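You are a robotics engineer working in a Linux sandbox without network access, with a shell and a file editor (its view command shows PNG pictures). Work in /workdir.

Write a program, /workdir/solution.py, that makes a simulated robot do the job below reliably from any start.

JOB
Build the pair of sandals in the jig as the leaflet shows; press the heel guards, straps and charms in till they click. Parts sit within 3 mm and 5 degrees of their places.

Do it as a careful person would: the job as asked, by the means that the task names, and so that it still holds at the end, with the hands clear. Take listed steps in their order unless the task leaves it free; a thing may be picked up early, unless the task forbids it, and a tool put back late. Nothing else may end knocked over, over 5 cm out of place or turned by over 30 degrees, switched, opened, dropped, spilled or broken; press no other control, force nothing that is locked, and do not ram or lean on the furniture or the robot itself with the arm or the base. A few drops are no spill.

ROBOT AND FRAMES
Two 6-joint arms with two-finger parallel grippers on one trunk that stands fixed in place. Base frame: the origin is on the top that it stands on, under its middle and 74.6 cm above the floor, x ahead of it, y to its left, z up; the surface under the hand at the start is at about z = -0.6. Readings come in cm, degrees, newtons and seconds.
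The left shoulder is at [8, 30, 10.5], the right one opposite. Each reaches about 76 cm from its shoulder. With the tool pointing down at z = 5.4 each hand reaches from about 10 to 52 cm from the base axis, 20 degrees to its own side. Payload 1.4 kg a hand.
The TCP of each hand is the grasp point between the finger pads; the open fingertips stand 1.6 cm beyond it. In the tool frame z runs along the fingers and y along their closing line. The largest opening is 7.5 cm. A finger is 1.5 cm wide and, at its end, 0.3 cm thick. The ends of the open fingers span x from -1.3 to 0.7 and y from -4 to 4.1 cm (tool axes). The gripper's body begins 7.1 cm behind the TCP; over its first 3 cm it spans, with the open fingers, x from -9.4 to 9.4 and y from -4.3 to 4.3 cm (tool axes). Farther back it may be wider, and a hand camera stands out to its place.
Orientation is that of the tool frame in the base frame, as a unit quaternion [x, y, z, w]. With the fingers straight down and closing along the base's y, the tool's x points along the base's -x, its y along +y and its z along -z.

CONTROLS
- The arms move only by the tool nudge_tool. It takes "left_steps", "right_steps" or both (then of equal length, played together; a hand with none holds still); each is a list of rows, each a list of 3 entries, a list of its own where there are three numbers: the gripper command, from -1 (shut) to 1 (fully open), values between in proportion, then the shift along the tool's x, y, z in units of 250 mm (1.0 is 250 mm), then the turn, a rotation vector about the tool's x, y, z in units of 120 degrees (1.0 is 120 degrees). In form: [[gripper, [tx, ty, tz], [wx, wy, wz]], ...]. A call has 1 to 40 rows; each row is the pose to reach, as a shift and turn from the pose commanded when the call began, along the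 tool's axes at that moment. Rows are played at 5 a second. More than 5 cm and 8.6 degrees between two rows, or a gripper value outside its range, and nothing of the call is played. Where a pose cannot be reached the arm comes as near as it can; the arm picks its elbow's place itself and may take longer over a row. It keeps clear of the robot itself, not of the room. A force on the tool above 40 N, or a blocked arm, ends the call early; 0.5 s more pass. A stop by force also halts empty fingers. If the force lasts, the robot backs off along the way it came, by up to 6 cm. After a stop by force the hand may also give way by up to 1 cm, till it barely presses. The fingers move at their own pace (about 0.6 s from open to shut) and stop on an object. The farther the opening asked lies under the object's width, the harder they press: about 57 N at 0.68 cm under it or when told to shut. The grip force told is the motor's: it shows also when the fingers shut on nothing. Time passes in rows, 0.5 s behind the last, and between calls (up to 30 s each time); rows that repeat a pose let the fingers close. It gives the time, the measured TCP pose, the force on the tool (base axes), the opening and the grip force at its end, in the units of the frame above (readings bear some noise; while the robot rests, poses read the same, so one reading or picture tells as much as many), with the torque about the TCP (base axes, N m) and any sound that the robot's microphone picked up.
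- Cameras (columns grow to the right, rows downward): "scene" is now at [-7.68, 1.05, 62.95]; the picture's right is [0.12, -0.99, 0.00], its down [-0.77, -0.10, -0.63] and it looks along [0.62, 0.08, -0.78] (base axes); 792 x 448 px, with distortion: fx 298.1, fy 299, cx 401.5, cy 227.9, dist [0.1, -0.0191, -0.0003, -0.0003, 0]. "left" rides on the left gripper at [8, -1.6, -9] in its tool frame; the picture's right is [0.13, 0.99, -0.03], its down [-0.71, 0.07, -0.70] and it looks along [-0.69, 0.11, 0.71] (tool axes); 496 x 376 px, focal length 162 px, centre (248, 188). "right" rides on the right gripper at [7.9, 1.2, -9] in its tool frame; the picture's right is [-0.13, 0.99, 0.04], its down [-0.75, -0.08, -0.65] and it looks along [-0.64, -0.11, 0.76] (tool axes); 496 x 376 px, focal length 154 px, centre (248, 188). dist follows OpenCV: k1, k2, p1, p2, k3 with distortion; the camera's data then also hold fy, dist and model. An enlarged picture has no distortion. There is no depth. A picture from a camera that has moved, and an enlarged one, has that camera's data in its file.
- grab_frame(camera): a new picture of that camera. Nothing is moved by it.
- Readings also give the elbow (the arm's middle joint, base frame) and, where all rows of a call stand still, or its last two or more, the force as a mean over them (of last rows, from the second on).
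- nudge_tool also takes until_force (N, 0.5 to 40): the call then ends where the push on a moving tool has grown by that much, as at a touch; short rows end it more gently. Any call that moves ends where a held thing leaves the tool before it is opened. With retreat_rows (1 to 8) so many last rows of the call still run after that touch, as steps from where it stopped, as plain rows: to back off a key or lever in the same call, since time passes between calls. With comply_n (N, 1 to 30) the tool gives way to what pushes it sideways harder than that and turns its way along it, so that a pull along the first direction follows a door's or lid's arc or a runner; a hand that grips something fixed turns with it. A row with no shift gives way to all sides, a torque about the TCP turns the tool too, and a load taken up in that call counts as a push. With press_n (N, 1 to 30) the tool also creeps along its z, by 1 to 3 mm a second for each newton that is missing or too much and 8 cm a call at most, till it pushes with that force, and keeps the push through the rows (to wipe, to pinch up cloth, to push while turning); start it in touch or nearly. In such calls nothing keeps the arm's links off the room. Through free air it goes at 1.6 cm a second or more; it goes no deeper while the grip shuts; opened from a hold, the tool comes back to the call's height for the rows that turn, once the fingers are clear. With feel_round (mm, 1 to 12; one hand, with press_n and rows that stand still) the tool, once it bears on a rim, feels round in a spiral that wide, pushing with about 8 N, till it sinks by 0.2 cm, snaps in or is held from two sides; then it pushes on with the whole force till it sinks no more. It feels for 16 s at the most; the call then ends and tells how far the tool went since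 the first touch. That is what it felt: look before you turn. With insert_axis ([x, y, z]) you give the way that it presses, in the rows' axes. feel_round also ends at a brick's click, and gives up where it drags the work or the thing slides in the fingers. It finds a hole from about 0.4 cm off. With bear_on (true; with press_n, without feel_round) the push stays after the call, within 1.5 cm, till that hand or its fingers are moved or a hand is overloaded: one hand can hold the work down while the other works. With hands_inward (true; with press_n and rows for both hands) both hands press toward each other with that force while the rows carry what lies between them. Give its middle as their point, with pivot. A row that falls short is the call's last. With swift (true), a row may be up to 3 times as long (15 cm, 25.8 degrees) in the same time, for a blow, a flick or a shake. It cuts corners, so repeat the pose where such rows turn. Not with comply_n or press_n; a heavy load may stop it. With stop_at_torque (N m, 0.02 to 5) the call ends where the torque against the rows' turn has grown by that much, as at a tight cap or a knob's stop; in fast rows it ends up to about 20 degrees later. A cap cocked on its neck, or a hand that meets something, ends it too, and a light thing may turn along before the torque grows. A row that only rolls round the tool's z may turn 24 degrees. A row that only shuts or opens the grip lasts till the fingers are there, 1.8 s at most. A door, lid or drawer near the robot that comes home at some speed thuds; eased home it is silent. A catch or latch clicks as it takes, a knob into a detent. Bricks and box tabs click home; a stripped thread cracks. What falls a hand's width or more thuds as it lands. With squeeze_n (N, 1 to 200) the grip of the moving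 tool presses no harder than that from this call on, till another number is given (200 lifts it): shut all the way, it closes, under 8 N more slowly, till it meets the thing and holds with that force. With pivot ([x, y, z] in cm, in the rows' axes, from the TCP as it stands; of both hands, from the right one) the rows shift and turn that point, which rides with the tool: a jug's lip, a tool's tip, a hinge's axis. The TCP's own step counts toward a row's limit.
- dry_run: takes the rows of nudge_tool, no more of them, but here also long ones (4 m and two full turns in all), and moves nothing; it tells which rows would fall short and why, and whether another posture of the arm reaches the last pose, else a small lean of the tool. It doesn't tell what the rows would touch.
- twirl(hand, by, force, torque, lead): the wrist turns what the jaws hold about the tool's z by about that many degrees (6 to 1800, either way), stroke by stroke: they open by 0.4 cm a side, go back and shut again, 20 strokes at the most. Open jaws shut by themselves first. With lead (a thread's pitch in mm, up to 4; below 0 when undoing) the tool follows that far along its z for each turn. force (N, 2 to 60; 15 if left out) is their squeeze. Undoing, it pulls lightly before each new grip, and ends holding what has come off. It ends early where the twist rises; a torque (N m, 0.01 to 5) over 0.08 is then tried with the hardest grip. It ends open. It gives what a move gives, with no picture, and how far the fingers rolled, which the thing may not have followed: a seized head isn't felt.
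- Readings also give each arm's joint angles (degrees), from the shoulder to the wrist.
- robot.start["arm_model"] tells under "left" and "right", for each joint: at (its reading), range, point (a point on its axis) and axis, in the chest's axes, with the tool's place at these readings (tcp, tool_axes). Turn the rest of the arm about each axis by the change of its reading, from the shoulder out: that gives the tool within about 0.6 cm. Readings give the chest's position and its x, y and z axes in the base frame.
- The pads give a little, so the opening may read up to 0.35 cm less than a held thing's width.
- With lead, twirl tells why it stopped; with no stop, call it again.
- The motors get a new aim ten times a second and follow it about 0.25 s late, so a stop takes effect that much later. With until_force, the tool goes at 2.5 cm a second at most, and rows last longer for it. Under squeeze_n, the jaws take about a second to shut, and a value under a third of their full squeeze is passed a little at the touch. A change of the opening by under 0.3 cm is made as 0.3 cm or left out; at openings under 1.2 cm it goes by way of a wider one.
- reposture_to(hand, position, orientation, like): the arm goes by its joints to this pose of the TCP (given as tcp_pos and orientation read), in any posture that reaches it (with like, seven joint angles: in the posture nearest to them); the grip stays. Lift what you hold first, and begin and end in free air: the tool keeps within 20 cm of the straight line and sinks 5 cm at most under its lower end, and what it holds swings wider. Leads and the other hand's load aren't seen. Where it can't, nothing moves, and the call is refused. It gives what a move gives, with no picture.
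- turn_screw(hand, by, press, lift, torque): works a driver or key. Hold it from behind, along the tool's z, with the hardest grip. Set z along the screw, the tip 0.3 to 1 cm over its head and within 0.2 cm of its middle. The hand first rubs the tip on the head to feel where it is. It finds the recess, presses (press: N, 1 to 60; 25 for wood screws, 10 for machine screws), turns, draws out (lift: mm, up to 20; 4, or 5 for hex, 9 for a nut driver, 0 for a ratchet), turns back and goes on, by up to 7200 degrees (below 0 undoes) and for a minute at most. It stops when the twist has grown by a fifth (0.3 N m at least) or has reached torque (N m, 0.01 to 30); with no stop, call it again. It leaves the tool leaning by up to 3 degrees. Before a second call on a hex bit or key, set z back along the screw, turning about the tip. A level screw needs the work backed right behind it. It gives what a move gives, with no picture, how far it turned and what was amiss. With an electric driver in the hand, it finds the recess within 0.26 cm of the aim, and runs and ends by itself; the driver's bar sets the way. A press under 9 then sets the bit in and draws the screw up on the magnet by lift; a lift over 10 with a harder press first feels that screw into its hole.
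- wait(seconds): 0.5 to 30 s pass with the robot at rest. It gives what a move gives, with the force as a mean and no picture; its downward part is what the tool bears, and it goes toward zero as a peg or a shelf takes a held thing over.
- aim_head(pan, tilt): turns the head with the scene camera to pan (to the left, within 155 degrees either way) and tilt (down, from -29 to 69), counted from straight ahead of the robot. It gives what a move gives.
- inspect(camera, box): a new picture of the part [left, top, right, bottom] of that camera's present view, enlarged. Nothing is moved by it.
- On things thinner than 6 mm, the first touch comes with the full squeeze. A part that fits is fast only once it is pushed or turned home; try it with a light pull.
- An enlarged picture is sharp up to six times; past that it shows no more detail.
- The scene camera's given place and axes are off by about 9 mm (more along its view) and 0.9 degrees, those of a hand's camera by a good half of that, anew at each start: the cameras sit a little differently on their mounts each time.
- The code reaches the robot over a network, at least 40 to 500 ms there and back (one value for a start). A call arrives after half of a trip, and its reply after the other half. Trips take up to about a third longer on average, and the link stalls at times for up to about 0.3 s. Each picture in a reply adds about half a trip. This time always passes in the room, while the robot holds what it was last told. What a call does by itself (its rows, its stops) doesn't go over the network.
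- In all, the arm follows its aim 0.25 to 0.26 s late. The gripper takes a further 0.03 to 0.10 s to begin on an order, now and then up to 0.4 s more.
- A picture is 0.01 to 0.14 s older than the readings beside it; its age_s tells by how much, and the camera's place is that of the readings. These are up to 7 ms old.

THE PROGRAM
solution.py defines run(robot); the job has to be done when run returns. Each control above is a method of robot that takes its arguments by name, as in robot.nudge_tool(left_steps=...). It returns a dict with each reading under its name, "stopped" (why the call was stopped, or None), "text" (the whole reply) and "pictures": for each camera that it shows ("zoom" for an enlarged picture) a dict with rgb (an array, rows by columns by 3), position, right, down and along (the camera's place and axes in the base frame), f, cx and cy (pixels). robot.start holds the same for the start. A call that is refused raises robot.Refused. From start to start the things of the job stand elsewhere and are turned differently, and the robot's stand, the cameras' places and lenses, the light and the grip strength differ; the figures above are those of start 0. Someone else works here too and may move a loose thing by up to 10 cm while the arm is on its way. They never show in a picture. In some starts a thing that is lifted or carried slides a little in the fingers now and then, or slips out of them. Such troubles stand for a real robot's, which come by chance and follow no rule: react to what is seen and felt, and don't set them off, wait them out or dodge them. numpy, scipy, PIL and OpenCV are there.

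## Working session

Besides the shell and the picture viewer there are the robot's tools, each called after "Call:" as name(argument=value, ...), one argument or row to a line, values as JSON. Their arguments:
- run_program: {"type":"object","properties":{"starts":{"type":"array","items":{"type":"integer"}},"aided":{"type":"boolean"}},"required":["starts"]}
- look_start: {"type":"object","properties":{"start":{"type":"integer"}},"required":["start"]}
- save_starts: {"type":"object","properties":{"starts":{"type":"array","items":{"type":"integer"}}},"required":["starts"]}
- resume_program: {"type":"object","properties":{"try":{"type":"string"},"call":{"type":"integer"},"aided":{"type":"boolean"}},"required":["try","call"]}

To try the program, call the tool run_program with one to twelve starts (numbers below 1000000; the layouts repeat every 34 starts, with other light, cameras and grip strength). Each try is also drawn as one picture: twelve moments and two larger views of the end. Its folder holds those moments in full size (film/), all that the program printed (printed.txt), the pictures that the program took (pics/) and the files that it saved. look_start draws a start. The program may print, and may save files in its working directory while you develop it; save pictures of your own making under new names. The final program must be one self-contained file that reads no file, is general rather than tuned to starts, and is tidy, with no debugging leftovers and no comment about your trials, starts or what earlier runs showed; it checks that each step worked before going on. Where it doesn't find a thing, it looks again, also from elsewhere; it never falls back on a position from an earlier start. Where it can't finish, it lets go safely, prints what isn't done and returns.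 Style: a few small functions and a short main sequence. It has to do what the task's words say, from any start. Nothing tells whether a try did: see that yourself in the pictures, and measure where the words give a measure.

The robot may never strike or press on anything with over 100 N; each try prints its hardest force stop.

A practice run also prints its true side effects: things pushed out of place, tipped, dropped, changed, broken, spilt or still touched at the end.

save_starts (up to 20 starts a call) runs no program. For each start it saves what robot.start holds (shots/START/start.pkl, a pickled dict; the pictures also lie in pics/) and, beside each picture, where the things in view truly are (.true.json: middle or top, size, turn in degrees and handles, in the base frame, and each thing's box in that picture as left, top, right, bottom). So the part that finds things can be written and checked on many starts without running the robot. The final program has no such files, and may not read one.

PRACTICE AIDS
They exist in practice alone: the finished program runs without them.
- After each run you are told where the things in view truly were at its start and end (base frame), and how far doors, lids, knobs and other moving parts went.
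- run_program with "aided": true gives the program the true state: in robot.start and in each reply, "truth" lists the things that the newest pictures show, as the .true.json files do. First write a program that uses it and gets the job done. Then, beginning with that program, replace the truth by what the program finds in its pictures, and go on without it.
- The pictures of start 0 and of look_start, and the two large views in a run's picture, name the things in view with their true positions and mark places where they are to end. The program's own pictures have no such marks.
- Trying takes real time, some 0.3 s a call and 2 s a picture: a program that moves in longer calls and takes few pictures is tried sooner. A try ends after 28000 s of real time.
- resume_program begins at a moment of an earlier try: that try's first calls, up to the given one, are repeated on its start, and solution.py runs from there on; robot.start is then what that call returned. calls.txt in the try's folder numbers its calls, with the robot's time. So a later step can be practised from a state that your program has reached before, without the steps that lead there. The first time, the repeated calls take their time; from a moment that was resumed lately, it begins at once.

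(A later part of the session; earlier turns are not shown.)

```bash
cd /workdir && cat src/6_moves.py src/7_bench.py
```

```text
# ------------------------------------------------------------------ keeping clear

def box(low, high, step):
    """Points on a box's faces."""
    sides = [np.linspace(a, b, int((b - a) / step) + 2) for a, b in zip(low, high)]
    grid = np.stack(np.meshgrid(*sides), -1).reshape(-1, 3)
    return grid[((grid == low) | (grid == high)).any(1)]


BODY = np.vstack([box((-9.4, -4.6, -11), (1.5, 4.6, -7.1), 1.6), box((1.5, -3.3, -11), (9.6, 3.3, -7.3), 1.6),
                  box((-8.5, -4, -20), (0, 4, -11), 3)])
BODY_CORNERS = np.vstack([box((-9.4, -4.6, -11), (9.6, 4.6, -7.1), 6), box((-8.5, -4, -20), (0, 4, -19), 9)])
HAND_BALLS = np.array([(-3.8, 0, -6.1), (4, 0, -10)])
BASE_PLATE = rounded(8.6, 21.7, .2)


def bones(arm, q):
    """Points along the arm's links, from the shoulder to the hand."""
    frames = arm.base @ chain(q)
    local = {1: [(0, 0, 0), (0, 0, 9), (0, 0, 18)], 2: [(0, 0, 0), (-6, 0, 3), (-6, 0, 10), (-6, 0, 17)], 3: [(0, 0, 0)], 5: [(0, 0, 0)]}
    return np.concatenate([move(frames[..., j, :, :], points) for j, points in local.items()], -2)


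class Room:
    """The height of all that stands on the table, widened for fingers, hands and links."""
    chart = Chart((-72, -60), (72, 48), .2)

    def __init__(self, heights):
        self.fine = cv2.dilate(heights, cv2.getStructuringElement(cv2.MORPH_CROSS, (3, 3)))
        self.wide = cv2.dilate(heights, cv2.getStructuringElement(cv2.MORPH_ELLIPSE, (9, 9)))
        self.vast = cv2.dilate(heights, np.ones((51, 51), 'uint8'))

    def headroom(self, heights, points):
        return (points[..., 2] - self.chart.lookup(heights, points)).min(-1)

    def in_sight(self, eye, point):
        """Whether nothing but the point's close surroundings hides it."""
        ray = point + unit(eye - point)[..., None, :] * np.arange(1.5, 12, .4)[:, None]
        return self.headroom(self.fine, ray) > 0


def stamp(heights, mesh, T):
    """Raises the height map by a shape."""
    triangles = move(T, mesh.tri)
    triangles = triangles[np.cross(triangles[:, 1] - triangles[:, 0], triangles[:, 2] - triangles[:, 0])[:, 2] > 1e-5]
    low = np.maximum(Room.chart.cells(triangles.min((0, 1))).astype(int) - 1, 0)
    area = heights[low[1]:low[1] + int(5 * mesh.size) + 4, low[0]:low[0] + int(5 * mesh.size) + 4]
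    layer, tops = np.zeros_like(area), triangles[..., 2].max(1)
    for k in np.argsort(tops) if area.size else []:
        Room.chart.paint(layer, triangles[k, :, :2] - low * Room.chart.step, tops[k])
    for floor in mesh.floors:
        Room.chart.paint(layer, move(T, floor)[:, :2] - low * Room.chart.step, move(T, floor)[:, 2].max())
    np.maximum(area, layer, out=area)


def bare_table(stand):
    """Height map of the walls, the jig with its bolts and the arms' base plates."""
    x, y, _ = np.moveaxis(Room.chart.points(), -1, 0)
    heights = np.where((x < TABLE[0, 0] - 4) | (y > TABLE[1, 1]), 99, 0).astype('f')
    for outline, height in [(PLATE, JIG_TOP), *((pocket, POCKET_FLOOR) for pocket in POCKETS)]:
        Room.chart.paint(heights, outline, height)
    for side, bolt in zip((-1, 1), BOLTS):
        Room.chart.paint(heights, circle(.6, 12, bolt[:2]), .65)
        Room.chart.paint(heights, move(stand, ring(BASE_PLATE + (6, 30 * side), 0)), 1.3)
    Room.chart.paint(heights, move(stand, ring(circle(6), 0)), 3)
    return heights


def distance(a, b):
    """The least distance between two sets of points."""
    return norm(a[..., None, :] - b[..., None, :, :], axis=-1).min((-1, -2))


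def shoulder_gap(T, arm, q, body=7.3, camera=2.2):
    """How far a hand at T, taken as a ball for its body and one for its camera, keeps from an arm's foot and shoulder."""
    foot = move(arm.base, [(0, 0, -8), (0, 0, -4.2), (0, 5.5, -10), (0, -5.5, -10)])
    upper_arm = move(arm.base @ chain(q)[..., 1, :, :], np.outer((0, 4, 8, 12), (0, 0, 1)))
    balls = (move(T, [(-3.8, 0, -6.1)]), body), (move(T, [(7.9, 1.3, -10.2), (7.9, -1.3, -10.2)]), camera)
    return np.min([distance(centres, post) - radius - 4.2 for centres, radius in balls for post in (foot, upper_arm)], 0)


def arm_is_clear(arm, q, room, margin=.7):
    """Whether the links clear the room, and the arm clears the trunk, the other arm and its own shoulder."""
    other, T, read = arm.other, arm.place(q), q - arm.terms[2]
    links, hand = bones(arm, q), move(T, BODY_CORNERS)
    trunk = move(arm.stand, np.linspace((0, 0, 0), (-7, 0, 60), 13))
    other_hand = move(other.place(other.home), HAND_BALLS)
    others = np.vstack([bones(other, other.home), trunk, other_hand])
    wrist = move(inv(arm.base), links[..., -1:, :])[..., 0, :2]
    plate = norm((abs(move(inv(arm.base @ lift(-10.5)), hand)) - (4.5, 11, 1.5)).clip(0), axis=-1).min(-1)
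    spare = [arm.leeway(q) - 1, norm(wrist, axis=-1) - 5.5, plate - 1.5, room.headroom(room.vast, links[..., 1:, :]) - 4,
             distance(links, others) - 11.5, distance(hand, others[2:]) - 6.5, distance(move(T, HAND_BALLS), other_hand) - 16.5,
             shoulder_gap(T, other, other.home) - .3, shoulder_gap(T, arm, q, 6.4, 3.4), shoulder_gap(arm.place(read), arm, read)]
    return np.min(spare + [abs(q - barred).max(-1) - 6 for barred in arm.barred], 0) > margin


def joint_path(postures, stride):
    """Postures from the first through all others, so spaced that the tool moves at most `stride` cm between them."""
    path = [postures[:1]]
    for a, b in zip(postures, postures[1:]):
        T = forward(np.linspace(a, b, 21))
        fastest = max(norm(gap(T[:-1], T[1:]).reshape(-1, 2, 3) / [[1], [1.8]], axis=2).max(), abs(b - a).max() / 50)
        path.append(np.linspace(a, b, int(np.ceil(20 * fastest / stride)) + 1)[1:])
    return np.vstack(path)


def detours(start, goal):
    """Postures by which a route might lead, the shortest ways first."""
    def vias(q):
        tucked = [np.array([q[0], *middle, 0, q[5]]) for middle in ((-10, 110, 75), (-15, 85, 80))]
        return [[q - (0, back, 0, 0, 0, 0)] for back in (0, 5, 10, 16, 24)] + [[t] for t in tucked] + [[q - (0, 6, 0, 0, 0, 0), t] for t in tucked]
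    ways = [np.array([start, *a, *b[::-1], goal]) for a in vias(start) for b in vias(goal)]
    yield from sorted(ways, key=lambda way: norm(np.diff(way, axis=0) * (1, 1, .8, .5, .4, .3), axis=1).sum())
    for _ in range(150):
        yield np.array([start, *(np.array([start, goal]) + RANDOM.normal((0, -10, 0, -5, 0, 0), 14, (2, 6))), goal])


def plan_route(arm, goal, room, load=np.zeros((0, 3))):
    """A joint path on which the hand and its load gain height quickly and pass well over everything."""
    points = np.vstack([BODY, finger_points(max(arm.width, arm.opening))[::3], load])
    for way in detours(arm.q, goal) if arm.leeway(goal) > 0 else []:
        path = joint_path(way, 1.2)
        T = arm.place(path)
        travelled = np.r_[0, norm(np.diff(T[:, :2, 3], axis=0), axis=1).cumsum()]
        free = room.headroom(room.wide, move(T, points))
        needed = np.minimum(2.5, np.minimum(free[0] + .4 * travelled, free[-1] + .4 * (travelled[-1] - travelled)))
        clear = arm_is_clear(arm, path, room, 0)
        if (free > np.minimum(needed, 2.8) - .3).all() and clear[clear.argmax():].all() and clear[:8].any():
            return way
    raise Trouble('no clear way for the %s arm' % arm.side)


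def travel(arm, goal, room, load=np.zeros((0, 3))):
    way = plan_route(arm, goal, room, load)
    path = joint_path(np.vstack([arm.command, arm.commands(way[1:])]), 3.2 if len(load) else 4.3)
    arm.play(np.vstack([path[1:], path[-1:]]))


def park(arm, room, swing=50, bow=-30):
    """Raises the arm out of the other one's way, swung outward and bowed forward by as nearly these angles as it can."""
    wanted = swing if arm.side == 'left' else -swing, bow
    for turned, shoulder in sorted(itertools.product(range(-60, 61, 10), range(-30, 21, 10)), key=lambda way: abs(np.subtract(way, wanted)) @ (3, 1)):
        q = np.array([turned, shoulder, 55 - .8 * shoulder, 75, 0, 0])
        if arm_is_clear(arm, q, room) and room.headroom(room.wide, move(arm.place(q), np.vstack([BODY, (0, 0, TIP)]))) > 2:
            arm.home = q
            return travel(arm, q, room) if abs(arm.q - q).max() > 5 else None
    raise Trouble('no room to park the %s arm' % arm.side)


def natural(arm, point, lean, twist):
    """Tool orientations at a point: leaning outward from the arm's base, and twisted about the tool's axis."""
    radial = point - arm.base[:3, 3]
    return turn('z', np.degrees(np.arctan2(radial[1], radial[0]))) @ turn('y', 180. - lean) @ turn('z', twist)


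def viewpoints(arm, point, size, room):
    """Postures from which the hand's camera sees the point well, with their costs."""
    spots = np.array([(1.5, 0, 7), (3, 0, 10), (-3, 0, 9), (-6, 0, 14)]) * (1, 1, 1 + size / 50)
    lean, twist, spot = (a.ravel() for a in np.meshgrid(np.arange(-30, 46, 15.), np.arange(-90, 91, 30.), np.arange(4)))
    R = natural(arm, point, lean, twist)
    T = pose(point - (R[:, :3, :3] @ spots[spot, :, None])[..., 0], R)
    q = arm.joints(T)
    good = arm.leeway(q) > 3
    T, q, cost = T[good], q[good], (np.maximum(lean, -3 * lean) / 20 + abs(twist) / 90 + spot)[good]
    good = arm_is_clear(arm, q, room) & (room.headroom(room.wide, move(T, np.vstack([BODY, finger_points(WIDEST)]))) > 1.5)
    return q[good], (cost + 4 * ~room.in_sight((T @ arm.mount)[:, :3, 3], point))[good]


# ------------------------------------------------------------------ getting to know the work place

def pocket_white(view, jig=np.eye(4)):
    """The colour of the pockets' light grey floors."""
    spots = ring([(x * side, y) for side in (-1, 1) for x in (4, 5, 6) for y in range(-5, 6)], POCKET_FLOOR)
    pixels = view.project(move(jig, spots))
    x, y = pixels[view.shows(pixels)].round().astype(int).T
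    colours = view.rgb[y, x].astype(float)
    return np.median(colours[colours.min(1) >= np.median(colours.min(1))], 0)


def sight_jig(view):
    """Where the jig seems to be, for a camera whose pose may be a few centimetres and degrees off."""
    chart = Chart((-18, -18), (18, 18), .25)
    fits = match_outlines(view, chart, .7, [PLATE, *POCKETS], np.arange(-12, 13, 2))
    guess = peaks(chart, .7 - JIG_TOP, *fits, 1, 1)[0][1]
    best = guess, 0
    for shake in range(12):
        start = nudged(guess, RANDOM.normal(0, (.4, .4, .8, 3, 3, 1)) * (shake > 0))
        best = max(best, fit(JIG, guess, [view], (5, 5, 5, 9, 9, 9), scales=(6, 4, 3, 2, 1, 1), start=start), key=lambda f: f[1])
        if best[1] > .65:
            break
    return best


def calibrate(arm, room):
    """Shows the jig to the hand's camera from all round, and fits the arm's errors to that."""
    middle, visited, whites = np.array([0, 0, JIG_TOP]), [], []
    spots = [middle + (x, y, 0) for x, y in ((0, 0), (-4, -4), (4, -4), (4, 4), (-4, 4))]
    for _ in range(18):
        q, cost = (np.concatenate(column) for column in zip(*(viewpoints(arm, spot, 30, room) for spot in spots)))
        novelty = np.min([norm((q - v) * (2, 1, 1, 1, 1, .5), axis=1) for v in visited], 0) if visited else 0
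        visited.append(q[np.argmax(novelty - 8 * cost)])
        try:
            travel(arm, visited[-1], room)
        except Trouble:
            continue
        view = arm.view(middle, 26)
        T, score = fit(JIG, np.eye(4), [view], (1, 1, 1, 3, 3, 3), scales=(4, 3, 2, 1, 1))
        if score < .65:
            T, score = sight_jig(view)
        log('jig', arm.side, score, gap(np.eye(4), T))  # DEV
        if score > .55:
            arm.sightings.append((arm.read, arm.command - arm.read, inv(view.T) @ T))
            arm.calibrate()
            whites.append(pocket_white(view, T))
            arm.white = np.median(whites, 0)
        if len(arm.sightings) >= 10:
            log('calibrated', arm.side, arm.calibrate().std(0), arm.white)  # DEV
            return
    raise Trouble('the %s camera does not make out the jig' % arm.side)


def scene_tiles(robot, whole):
    """Enlarged pictures that together cover the table within the arms' reach."""
    pixels = whole.project(Chart((-12, -76), (76, 76), 2).points().reshape(-1, 3))
    pixels = pixels[whole.shows(pixels)]
    width, height = whole.size // 4
    for top in np.arange(pixels[:, 1].min(), pixels[:, 1].max(), height - 8).clip(0, whole.size[1] - height):
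        row = pixels[abs(pixels[:, 1] - top - height / 2) < height / 2, 0]
        for left in np.linspace(row.min(), row.max() - width, int(np.ceil((np.ptp(row) - 10) / (width - 10)))).clip(0):
            reply = robot.inspect(camera='scene', box=[int(left), int(top), int(left + width), int(top + height)])
            yield reply['pictures']['zoom']


def scene_view(robot):
    picture = robot.grab_frame(camera='scene')['pictures']['scene']
    return View(picture, camera_pose(picture))


def find_stand(robot):
    """The robot's pose in the jig's frame, roughly."""
    for pan in (0, 20, -20):
        robot.aim_head(pan=pan, tilt=60)
        T, score = find_jig(scene_view(robot))
        if score > .45:
            robot.aim_head(pan=float(.5 * np.degrees(np.arctan2(T[1, 3], T[0, 3]))), tilt=60)
            return inv(T)
    raise Trouble('the jig is not in sight')


def overview(robot, stand, earlier=None):
    """A sharp picture of the whole table. Its camera is placed by the jig, or as in an earlier one."""
    picture = stitch(list(scene_tiles(robot, scene_view(robot))))
    if earlier:
        return View(picture, *earlier)
    view = View(picture, stand @ camera_pose(picture))
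    T, score = fit(JIG, np.eye(4), [view.cropped((0, 0, 0), 34)], (1.5, 1.5, 1.5, 1, 1, 3), scales=(5, 3, 2, 1, 1))
    view.T = inv(T) @ view.T
    view.white = pocket_white(view)
    log('overview', score, gap(np.eye(4), T), view.white)  # DEV
    return view


def robot_silhouette(view, arms):
    """Mask of what the robot itself covers in the view."""
    ball, stand = box((-3.2,) * 3, (3.2,) * 3, 10), arms[0].stand
    pieces = [move(stand, np.vstack([ring(circle(5.5), 0), ring(circle(2.5, 8, (-8, 0)), 35)]))]
    for arm in arms:
        joints = np.vstack([move(arm.base, (0, 0, -7)), bones(arm, arm.q)[[0, 3, 4, 7, 8]]])
        pieces += [np.vstack([a + ball, b + ball]) for a, b in zip(joints, joints[1:])]
        pieces += [move(arm.tool, np.vstack([BODY_CORNERS, finger_points(WIDEST)])), move(arm.base, ring(BASE_PLATE, -10))]
    return np.any([silhouette(view, piece) for piece in pieces], 0)


def feel_height(arm, room):
    """Touches the jig with the shut fingers, to learn how far they stand from the camera."""
    spots = ring([(0, y) for y in range(-8, 9, 2)], JIG_TOP)
    spots = spots[Room.chart.lookup(room.wide, spots) <= JIG_TOP + .01]
    grasps = make_grasps([((0, 0, 0), 0, 0, 0), ((0, 0, 0), 90, 0, 0)], np.arange(-15., 16, 5), [(.07, 0, 0)], (0,))
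    costs = workable(arm, lift(.6) @ pose(spots), grasps, np.zeros((len(spots), len(grasps.pose))), room, 1)
    if np.isfinite(costs).any():
        i, k = np.unravel_index(costs.argmin(), costs.shape)
        T, arm.opening = pose(spots[i]) @ grasps.pose[k], 0
        travel(arm, arm.joints(lift(1.5) @ T), room)
        arm.touch_down(T, JIG_TOP)
        log('touch', arm.side, move(arm.tool, finger_points(0))[:, 2].min() - JIG_TOP, arm.terms[1, :3])  # DEV
        arm.touches.append((arm.read, arm.command - arm.read))
        arm.calibrate()
        arm.rise(2)


def hover(part, T, heights):
    """How far a part at T would float over what lies under it; below 0 if it would be sunk in that."""
    points = move(T, part.mesh.points)
    drops = points[:, 2].min() - Room.chart.lookup(heights, points)
    return drops[abs(drops).argmin()]


class Bench:
    """The two arms, and what is known of the things on the table."""

    def __init__(self, robot):
        self.robot, self.stand, self.active, self.scene_camera = robot, find_stand(robot), None, None
        self.rack, self.parts = make_parts()
        self.jig, self.ground = self.parts[0].host, bare_table(self.stand)
        self.arms = left, right = Arm(robot, 'left', self.stand), Arm(robot, 'right', self.stand)
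        left.other, right.other = right, left
        self.clutter = (4.7 + 1.2 * (Room.chart.points()[..., 1] - 15).clip(0, 18)).astype('f')
        self.unseen = np.ones(PLAN.shape, bool)

    def things(self):
        return [thing for thing in (self.jig, self.rack, *self.parts) if thing.T is not None]

    def loose(self):
        return [part for part in self.parts if part.T is not None and not part.placed and all(part is not arm.load for arm in self.arms)]

    def neighbours(self, part, reach):
        distances = {other: part.distance_to([*other.outline, other.middle]) for other in self.loose() if other is not part}
        return [other for other in sorted(distances, key=distances.get) if distances[other] < reach]

    def at_rest(self, part, T):
        """The pose, freed of small errors in tilt and height."""
        rests = np.concatenate(part.symmetry[:, :3, :3] @ np.transpose(part.rests), 1).T @ T[:3, :3].T
        middle, level = pose(move(T, part.mesh.middle)), rests[:, 2].min() < -.995
        if level:
            T = middle @ righted(rests[rests[:, 2].argmin()]) @ inv(middle) @ T
        drop = hover(part, T, self.heights(part))
        return lift(-drop * (drop < .62 * level)) @ T

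    def confirm(self, part, T):
        """Takes a part's pose from a close look. What was taken for a small unknown thing there was this part."""
        part.T, part.confirmed, part.seen_closely, part.searches, part.hints = T, True, True, [], []
        if not in_its_host(part):
            part.T = self.at_rest(part, T)
        for patch in self.unknown_things():
            self.clutter[patch & Room.chart.lookup(patch, [part.middle[:2], *part.outline]).any()] = 0

    def lying_on(self, part):
        return [other for other in self.neighbours(part, 0) if other.middle[2] > part.middle[2] + .3 and other.mesh.size < part.mesh.size]

    def in_the_way(self, part):
        """Loose parts that lie on this one or on the jig, or behind the jig where a strap would bar the way to them."""
        others = [other for other in self.loose() if other is not part]
        behind = [other for other in others if part.kind == 'strap' and other.kind == 'charm' and other.middle[1] > 9]
        return self.lying_on(part) + [other for other in others if self.jig.distance_to([other.middle]) < -.3] + behind

    def heights(self, without=None):
        heights = self.ground.copy()
        for thing in self.things()[1:]:
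            if thing is not without and all(thing is not arm.load for arm in self.arms):
                stamp(heights, thing.mesh, thing.T)
        return heights

    def room(self, without=None):
        return Room(np.maximum(self.heights(without), self.clutter))

    def blockers(self, arm, thing):
        """Triangles of all that may hide the thing from the hand's camera."""
        near = [other for other in self.things()[1:] if other is not thing and thing.distance_to([*other.outline, other.middle]) < 3]
        return np.vstack([move(arm.tool, finger_triangles(arm.width)), *(move(lift(.06) @ other.T, other.mesh.tri) for other in near)])

    def viewpoints(self, point, size, tried=()):
        """Ways to look at a point, unlike those tried, the best first: cost, line of sight, posture and arm."""
        room, options = self.room(), []
        for arm in self.arms:
            q, cost = viewpoints(arm, point, size, room)
            sight = unit((arm.place(q) @ arm.mount)[:, :3, 3] - point)
            cost += norm(point - arm.base[:3, 3]) / 12 + (arm is not self.active) + sum(5 * sight @ way for way in tried)
            options += zip(cost, sight, q, itertools.repeat(arm))
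        return sorted(options, key=lambda option: option[0])

    def go(self, arm, q, opening=None):
        """Takes an arm, with what it holds, to a posture, once the other arm is out of its way."""
        room = self.room()
        park(arm.other, room)
        self.active, arm.clicked, arm.opening = arm, False, arm.opening if opening is None else opening
        if arm.load:
            samples = arm.load.mesh.points[::len(arm.load.mesh.points) // 80]
            return travel(arm, q, room, move(inv(arm.grasp), samples))
        travel(arm, q, room)

    def raise_arms(self, *posture):
        """Parks both arms, first the one that has been at work. An arm that is stopped tries again."""
        for arm in sorted(self.arms, key=lambda arm: arm is not self.active) * 2:
            with contextlib.suppress(Trouble):
                park(arm, self.room(), *posture)

    def survey(self, bow):
        """Looks over the table for all that has no known place. What the arms hide depends on how far they bow."""
        self.raise_arms(0, bow)
        view = overview(self.robot, self.stand, self.scene_camera)
        self.scene_camera = view.T, view.white
        wanted = [thing for thing in (self.rack, *self.parts) if thing.T is None]
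        clutter, unseen = find_parts(view, wanted, self.things(), self.ground, robot_silhouette(view, self.arms))
        clutter = np.where(self.unseen, clutter, (clutter | unseen) & (Room.chart.lookup(self.clutter, PLAN.points()) > 0))
        self.unseen &= unseen
        self.clutter = clutter_heights(clutter, self.unseen)
        snap_plan(self, view)  # DEV
        self.raise_arms()

    def look_over(self, point):
        """Looks round a point on the table with a hand's camera, for all that has no known place."""
        for _, _, q, arm in self.viewpoints(point, 30)[:1]:
            self.go(arm, q, WIDEST)
            view = arm.view(point, 26)
            hand = np.any([silhouette(view, move(arm.tool, np.vstack(finger_rings(WIDEST, side)))) for side in (-1, 1)], 0)
            region = (norm(PLAN.points() - point, axis=-1) < 20) & (Room.chart.lookup(self.clutter, PLAN.points()) < 4)
            find_parts(view, [part for part in self.parts if part.T is None], self.things(), self.ground, hand, .48, region)
            log(' look_over', point, [p.name for p in self.parts if p.T is None]); snap(view, self.jig, self.jig.T)  # DEV

    def unknown_things(self):
        """Masks of the low things on the table that have not been recognised."""
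        labels, count = ndimage.label(self.clutter > 0)
        return [labels == k for k in range(1, count + 1) if self.clutter[labels == k].max() < 4]

    def searches(self, part):
        """Ways to look for a part: where it was last, among unknown things, where the scene camera sees badly, and everywhere."""
        first = [np.zeros(3), *move(self.stand, [(16, 40, 0), (16, -40, 0)])]
        rest = [*ring(circle(9, 4), 0), *move(self.stand, [(x, y, 0) for x in (18, 36, 54, 0) for y in range(-54, 55, 18)])]
        unknown = [Room.chart.points()[patch].mean(0) for patch in self.unknown_things() if (self.ground[patch] > 0).mean() < .3]
        ways = [(self.look_over, part.last_places[-1:]), (part.follow_hint, [.24] * 3), (self.look_over, sorted(unknown, key=norm)[:5] + first),
                (self.survey, (-30, 20)), (part.follow_hint, [.24] * 4), (self.look_over, rest), (part.follow_hint, [.24] * 4)]
        return [(search, where) for search, wheres in ways for where in wheres]

    def find(self, part):
        """Goes on with the search for a part till there is something that may be it."""
        part.searches = part.searches or self.searches(part)
        while part.searches:
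            search, where = part.searches.pop(0)
            with contextlib.suppress(Trouble):
                search(where)
            if part.T is not None:
                return
        part.wrong_places = []
        raise Trouble('the %s is not in sight' % part.name)

    def prepare(self):
        self.survey(-30)
        for arm in self.arms:
            self.raise_arms()
            calibrate(arm, self.room())
            with contextlib.suppress(Trouble):
                feel_height(arm, self.room())
            self.active, arm.stand = arm, arm.base @ inv(arm.mounting)
        self.stand = (self.arms[0].stand + self.arms[1].stand) / 2
        self.ground = bare_table(self.stand)
        self.survey(20)
```

```bash
cd /workdir && cat src/5_survey.py
```

```text
# ------------------------------------------------------------------ maps of the table

TABLE = np.array([(-60, -43), (60, 37)])  # its corners; walls stand at its left and far edges


class Chart:
    """A regular grid over part of the table; rows run along y."""

    def __init__(self, low, high, step):
        self.low, self.step = np.asarray(low, float), step
        self.shape = tuple(np.round((np.asarray(high) - low) / step).astype(int)[::-1] + 1)

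    def cells(self, points):
        return (np.asarray(points)[..., :2] - self.low) / self.step

    def points(self, height=0.):
        y, x = np.indices(self.shape, 'f')
        return np.dstack([x * self.step + self.low[0], y * self.step + self.low[1], np.full_like(x, height)])

    def lookup(self, image, points):
        x, y = np.moveaxis(np.nan_to_num(self.cells(points)).round().astype(int), -1, 0)
        return image[y.clip(0, self.shape[0] - 1), x.clip(0, self.shape[1] - 1)]

    def paint(self, image, outline, value):
        cv2.fillPoly(image, [np.round(self.cells(outline) * 16).astype('int32')], float(value), shift=4)


def stitch(tiles, focal=1200):
    """One large picture from enlarged ones that share their camera."""
    corners = np.array([(np.array([(0, 0), t['rgb'].shape[1::-1]]) - (t['cx'], t['cy'])) * focal / t['f'] for t in tiles])
    low = corners.min((0, 1))
    size = (corners.max((0, 1)) - low).astype(int).tolist()
    rgb = np.zeros((*size[::-1], 3), 'uint8')
    for tile, (first, _) in zip(tiles, corners):
        zoom = focal / tile['f']
        cv2.warpAffine(tile['rgb'], np.c_[zoom * np.eye(2), first - low + (zoom - 1) / 2], size, rgb, borderMode=cv2.BORDER_TRANSPARENT)
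    return dict(tiles[0], rgb=rgb, f=focal, cx=-low[0], cy=-low[1])


def from_above(view, chart, height):
    """What the view shows on the level plane at this height, and where it shows anything."""
    pixels = view.project(chart.points(height)).astype('f')
    image = cv2.remap(view.rgb, pixels, None, cv2.INTER_LINEAR)
    return image.astype('f'), view.shows(pixels) & image.any(-1)


def match_outlines(view, chart, height, outlines, turns):
    """For each cell: how well level outlines at this height, centred there, lie on edges, and at which turn."""
    image, shown = from_above(view, chart, height)
    field = edge_field(cv2.GaussianBlur(image, (0, 0), .6)) * ndimage.binary_erosion(shown, iterations=3)
    shape = [fft.next_fast_len(n + int(16 / chart.step)) for n in chart.shape]
    spectrum = fft.fft2(ndimage.gaussian_filter(field, .8).astype('F'), shape)
    corners = [o @ (1, 1j) for o in outlines]
    sides = [(a, b - a, int(abs(b - a) / chart.step * 2) + 1) for c in corners for a, b in zip(c, np.roll(c, -1))]
    samples = np.concatenate([a + span * (np.arange(n) + .5) / n for a, span, n in sides]) / chart.step
    normals = np.concatenate([np.full(n, -span ** 2 / abs(span) / n) for _, span, n in sides])
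    best, best_turn = np.full(chart.shape, -1, 'f'), np.zeros(chart.shape, 'f')
    for angle in turns:
        way, template = np.exp(1j * np.radians(angle)), np.zeros(shape, 'F')
        at = samples * way
        np.add.at(template, (at.imag.round().astype(int), at.real.round().astype(int)), normals * way ** 2 / abs(normals).sum())
        score = fft.ifft2(spectrum * fft.fft2(template).conj()).real[:chart.shape[0], :chart.shape[1]]
        best_turn[score > best] = angle
        best = np.maximum(best, score)
    return best, best_turn


def peaks(chart, height, score, turns, count, apart):
    """The best matches that lie this far apart, as (score, pose)."""
    score, found = score.copy(), []
    for _ in range(count):
        y, x = np.unravel_index(score.argmax(), score.shape)
        found.append((score[y, x], pose((*(chart.low + chart.step * np.array([x, y])), height)) @ turn('z', turns[y, x])))
        cv2.circle(score, (int(x), int(y)), int(apart / chart.step), -1, -1)
    return found


def find_jig(view):
    """The jig's pose in the frame that the view's camera is given in."""
    chart = Chart((10, -50), (66, 50), .35)
    fits = match_outlines(view, chart, .5, [PLATE, *POCKETS], np.arange(-150, -29, 3))
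    score, T = peaks(chart, .5 - JIG_TOP, *fits, 1, 1)[0]
    return T, score


PLAN = Chart(*TABLE, .16)


def silhouette(view, points, height=.6):
    """Mask, on the plan of the table at this height, of what these points' hull hides in the view."""
    eye = view.T[:3, 3]
    flat = eye + (points - eye) * (eye[2] - height) / np.maximum(eye[2] - points[:, 2:], 1)
    mask = np.zeros(PLAN.shape, 'uint8')
    PLAN.paint(mask, cv2.convexHull(flat[:, :2].astype('f'))[:, 0], 1)
    return cv2.dilate(mask, np.ones((5, 5), 'uint8')) > 0


def not_table(balanced, shown):
    """Mask of the plan's cells that do not have the table's colour."""
    soft = cv2.GaussianBlur(balanced, (0, 0), 1.2)
    colour, level = chroma(soft), soft.mean(-1)
    sample = shown & (abs(colour) > .07) & (level > .5)
    if not sample.any():
        return sample
    usual = np.median(colour.real[sample]) + 1j * np.median(colour.imag[sample])
    plain = (abs(colour - usual) < .05 + .2 * abs(usual)) & (level > .4 * np.median(level[sample]))
    return ndimage.binary_opening(shown & ~plain, iterations=2)


def thick_parts(mask, radius):
    """The portion of a mask on the plan that discs of this radius can cover."""
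    core = ndimage.distance_transform_edt(mask) * PLAN.step > radius
    return ndimage.distance_transform_edt(~core) * PLAN.step < radius + .5 if core.any() else core


def likely_spots(part, balanced, allowed):
    """Points on the plan where a patch of the part's size and colour shows."""
    shade, sigma = tint(balanced, part.colour), part.mesh.size / 5 / PLAN.step
    if part.colour == 'white':
        field = edge_field(150 * cv2.GaussianBlur(balanced, (0, 0), .6)) * allowed
        busy = ndimage.gaussian_filter(abs(field), sigma) - abs(ndimage.gaussian_filter(field, sigma))
        likeness = 3 * busy * cv2.GaussianBlur(shade * allowed, (0, 0), sigma / 2)
    else:
        likeness = cv2.GaussianBlur(shade * allowed, (0, 0), sigma) - .8 * cv2.blur(shade, (int(7 * sigma),) * 2) * (part.kind != 'rack')
    spots = peaks(PLAN, .6, likeness, 0 * likeness, 8, part.mesh.size / 2)
    return [T[:3, 3] for score, T in spots if score > max(.05, .3 * spots[0][0])]


def outline_poses(part, view, allowed):
    """For each good match of a long flat part's outline: both ways round that it may lie."""
    top, bottom = part.mesh.hull[:, 2].max(), part.mesh.hull[:, 2].min()
    chart = Chart(*TABLE, .3)
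    score, turns = match_outlines(view, chart, top - bottom, part.outlines, np.arange(0, 360, 5))
    spots = peaks(chart, -bottom, score * PLAN.lookup(allowed, chart.points()), turns, 6, 5)
    return [T @ turn('z', [-2, 0, 2, 178, 180, 182]) for _, T in spots]


def lowered(mesh, T, eye, support):
    """The pose, slid along the line of sight till the shape rests on the support's height."""
    sight = unit(move(T, mesh.middle) - eye)
    steps = np.arange(-6, 6, .02)[:, None] * sight
    clearance = move(T, mesh.hull)[:, 2].min() + steps[:, 2] - Room.chart.lookup(support, move(T, mesh.middle) + steps)
    return pose(steps[np.argmax(clearance <= 0)]) @ T if clearance.min() <= 0 else T


def matches(part, view, pose_sets, support, reach):
    """Score and pose of the best fit from each set of poses."""
    def plausible(T):
        middle = move(T, part.mesh.middle)
        return view.shows(view.project(middle)) and part.may_be_at(middle)
    found = []
    for poses in pose_sets:
        if plausible(poses[0]):
            close = view.cropped(move(poses[0], part.mesh.middle), 1.7 * part.mesh.size + 1)
            poses = np.array([lowered(part.mesh, T, view.T[:3, 3], support) for T in poses])
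            raised = move(poses[0], part.mesh.hull)[:, 2].min() > .5
            found.append(best_pose(part, poses, close, reach, (.5, .5, .5, 8, 8, 10) if raised and part.outlines else (.5, .5, .1, 2, 2, 10), 2))
    return [(score, T) for score, T, _ in found if score > .24 and plausible(T)]


def best_assignment(group, options, least):
    """One pose or None for each of these like parts, no two in the same place."""
    def worth(choice):
        places = [move(T, part.mesh.middle) for part, (_, T) in zip(group, choice) if T is not None]
        apart = all(norm(a - b) > 2.5 for a, b in itertools.combinations(places, 2))
        return sum(score for score, _ in choice) * apart
    return [T for _, T in max(itertools.product(*(found + [(least, None)] for found in options)), key=worth)]


def find_parts(view, wanted, known, ground, covered, least=.4, region=True):
    """Looks for the wanted parts, the large ones first. Returns the mask of other things on the table."""
    image, shown = from_above(view, PLAN, .6)
    balanced, heights, known = image / view.white.astype('f'), ground.copy(), list(known)
    shapes = [silhouette(view, move(thing.T, thing.mesh.hull)) for thing in known]
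    foreign = not_table(balanced, shown) & ~covered
    for thing in known:
        stamp(heights, thing.mesh, thing.T)

    def kin(part):
        return -round(part.mesh.size), part.kind, part.colour

    def clutter():
        return ndimage.binary_fill_holes(foreign & ~np.any(shapes, 0))
    for _, group in itertools.groupby(sorted(wanted, key=kin), kin):
        group = list(group)
        part = group[0]
        allowed = shown & region & ~thick_parts(clutter(), 2.4 if part.mesh.size < 5 else 6)
        allowed &= ~np.any([shape & (thing.colour == part.colour) for thing, shape in zip(known, shapes)], 0)
        options = [[] for _ in group]
        if part.outlines:
            sets, allowed = outline_poses(part, view, allowed & ~shapes[0]), allowed & shapes[0]
            options = [matches(one, view, sets, 0 * heights, .5) for one in group]
        if not part.outlines or any(one.carried for one in group):
            spots = likely_spots(part, balanced, allowed & ~(covered & (part.colour in ('white', 'dark'))))
            sets, support = [part.poses_at(spot, 8 + 30 / part.mesh.size) for spot in spots], heights * (part.kind != 'rack')
            options = [found + matches(one, view, sets, support, .3 * part.mesh.size) for one, found in zip(group, options)]
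        log('options', part.name, [[round(float(s), 2) for s, _ in o] for o in options])  # DEV
        for one, found, T in zip(group, options, best_assignment(group, options, least)):
            one.T, one.seen_closely = T, False
            one.hints += [(score, move(other, one.mesh.middle) * (1, 1, 0)) for score, other in found]
            if T is not None:
                known.append(one)
                shapes.append(silhouette(view, move(T, one.mesh.hull)))
                stamp(heights, one.mesh, T)
    fringe = ndimage.distance_transform_edt(~covered) * PLAN.step < 2.2
    return clutter() & ~fringe, fringe | ~shown


def clutter_heights(clutter, unseen):
    """Guesses the height of unknown things from their breadth. Tall ones stand at the back, where the leaflet leans."""
    inner = np.pad(clutter[6:-6, 6:-6], 6)
    labels, count = ndimage.label(ndimage.binary_opening(inner, iterations=3))
    radii = PLAN.step * np.array([0, *ndimage.maximum(ndimage.distance_transform_edt(labels), labels, np.arange(count) + 1)])
    areas, y = (np.bincount(labels.ravel()) * PLAN.step ** 2 * (radii > 0))[labels], PLAN.points()[..., 1]
    leaflet, tall = (areas > 400) & (y > 10), (radii[labels] > 2.2) & (y > 10)
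    partly_seen = ndimage.binary_dilation((areas > 5) & (y > 24) & ~tall, iterations=12)  # a box may have the table's colour
    heights = np.where(tall | partly_seen, 13, np.minimum(1.5 * radii, 3.9)[labels])
    slope = 2 + 1.3 * PLAN.step * np.maximum.accumulate(leaflet).cumsum(0)
    hidden_back = np.interp(y, (17.7, 33), (8, 26), left=0) * unseen
    return PLAN.lookup(np.maximum(np.where(slope > 2, slope, heights), hidden_back).astype('f'), Room.chart.points())
```

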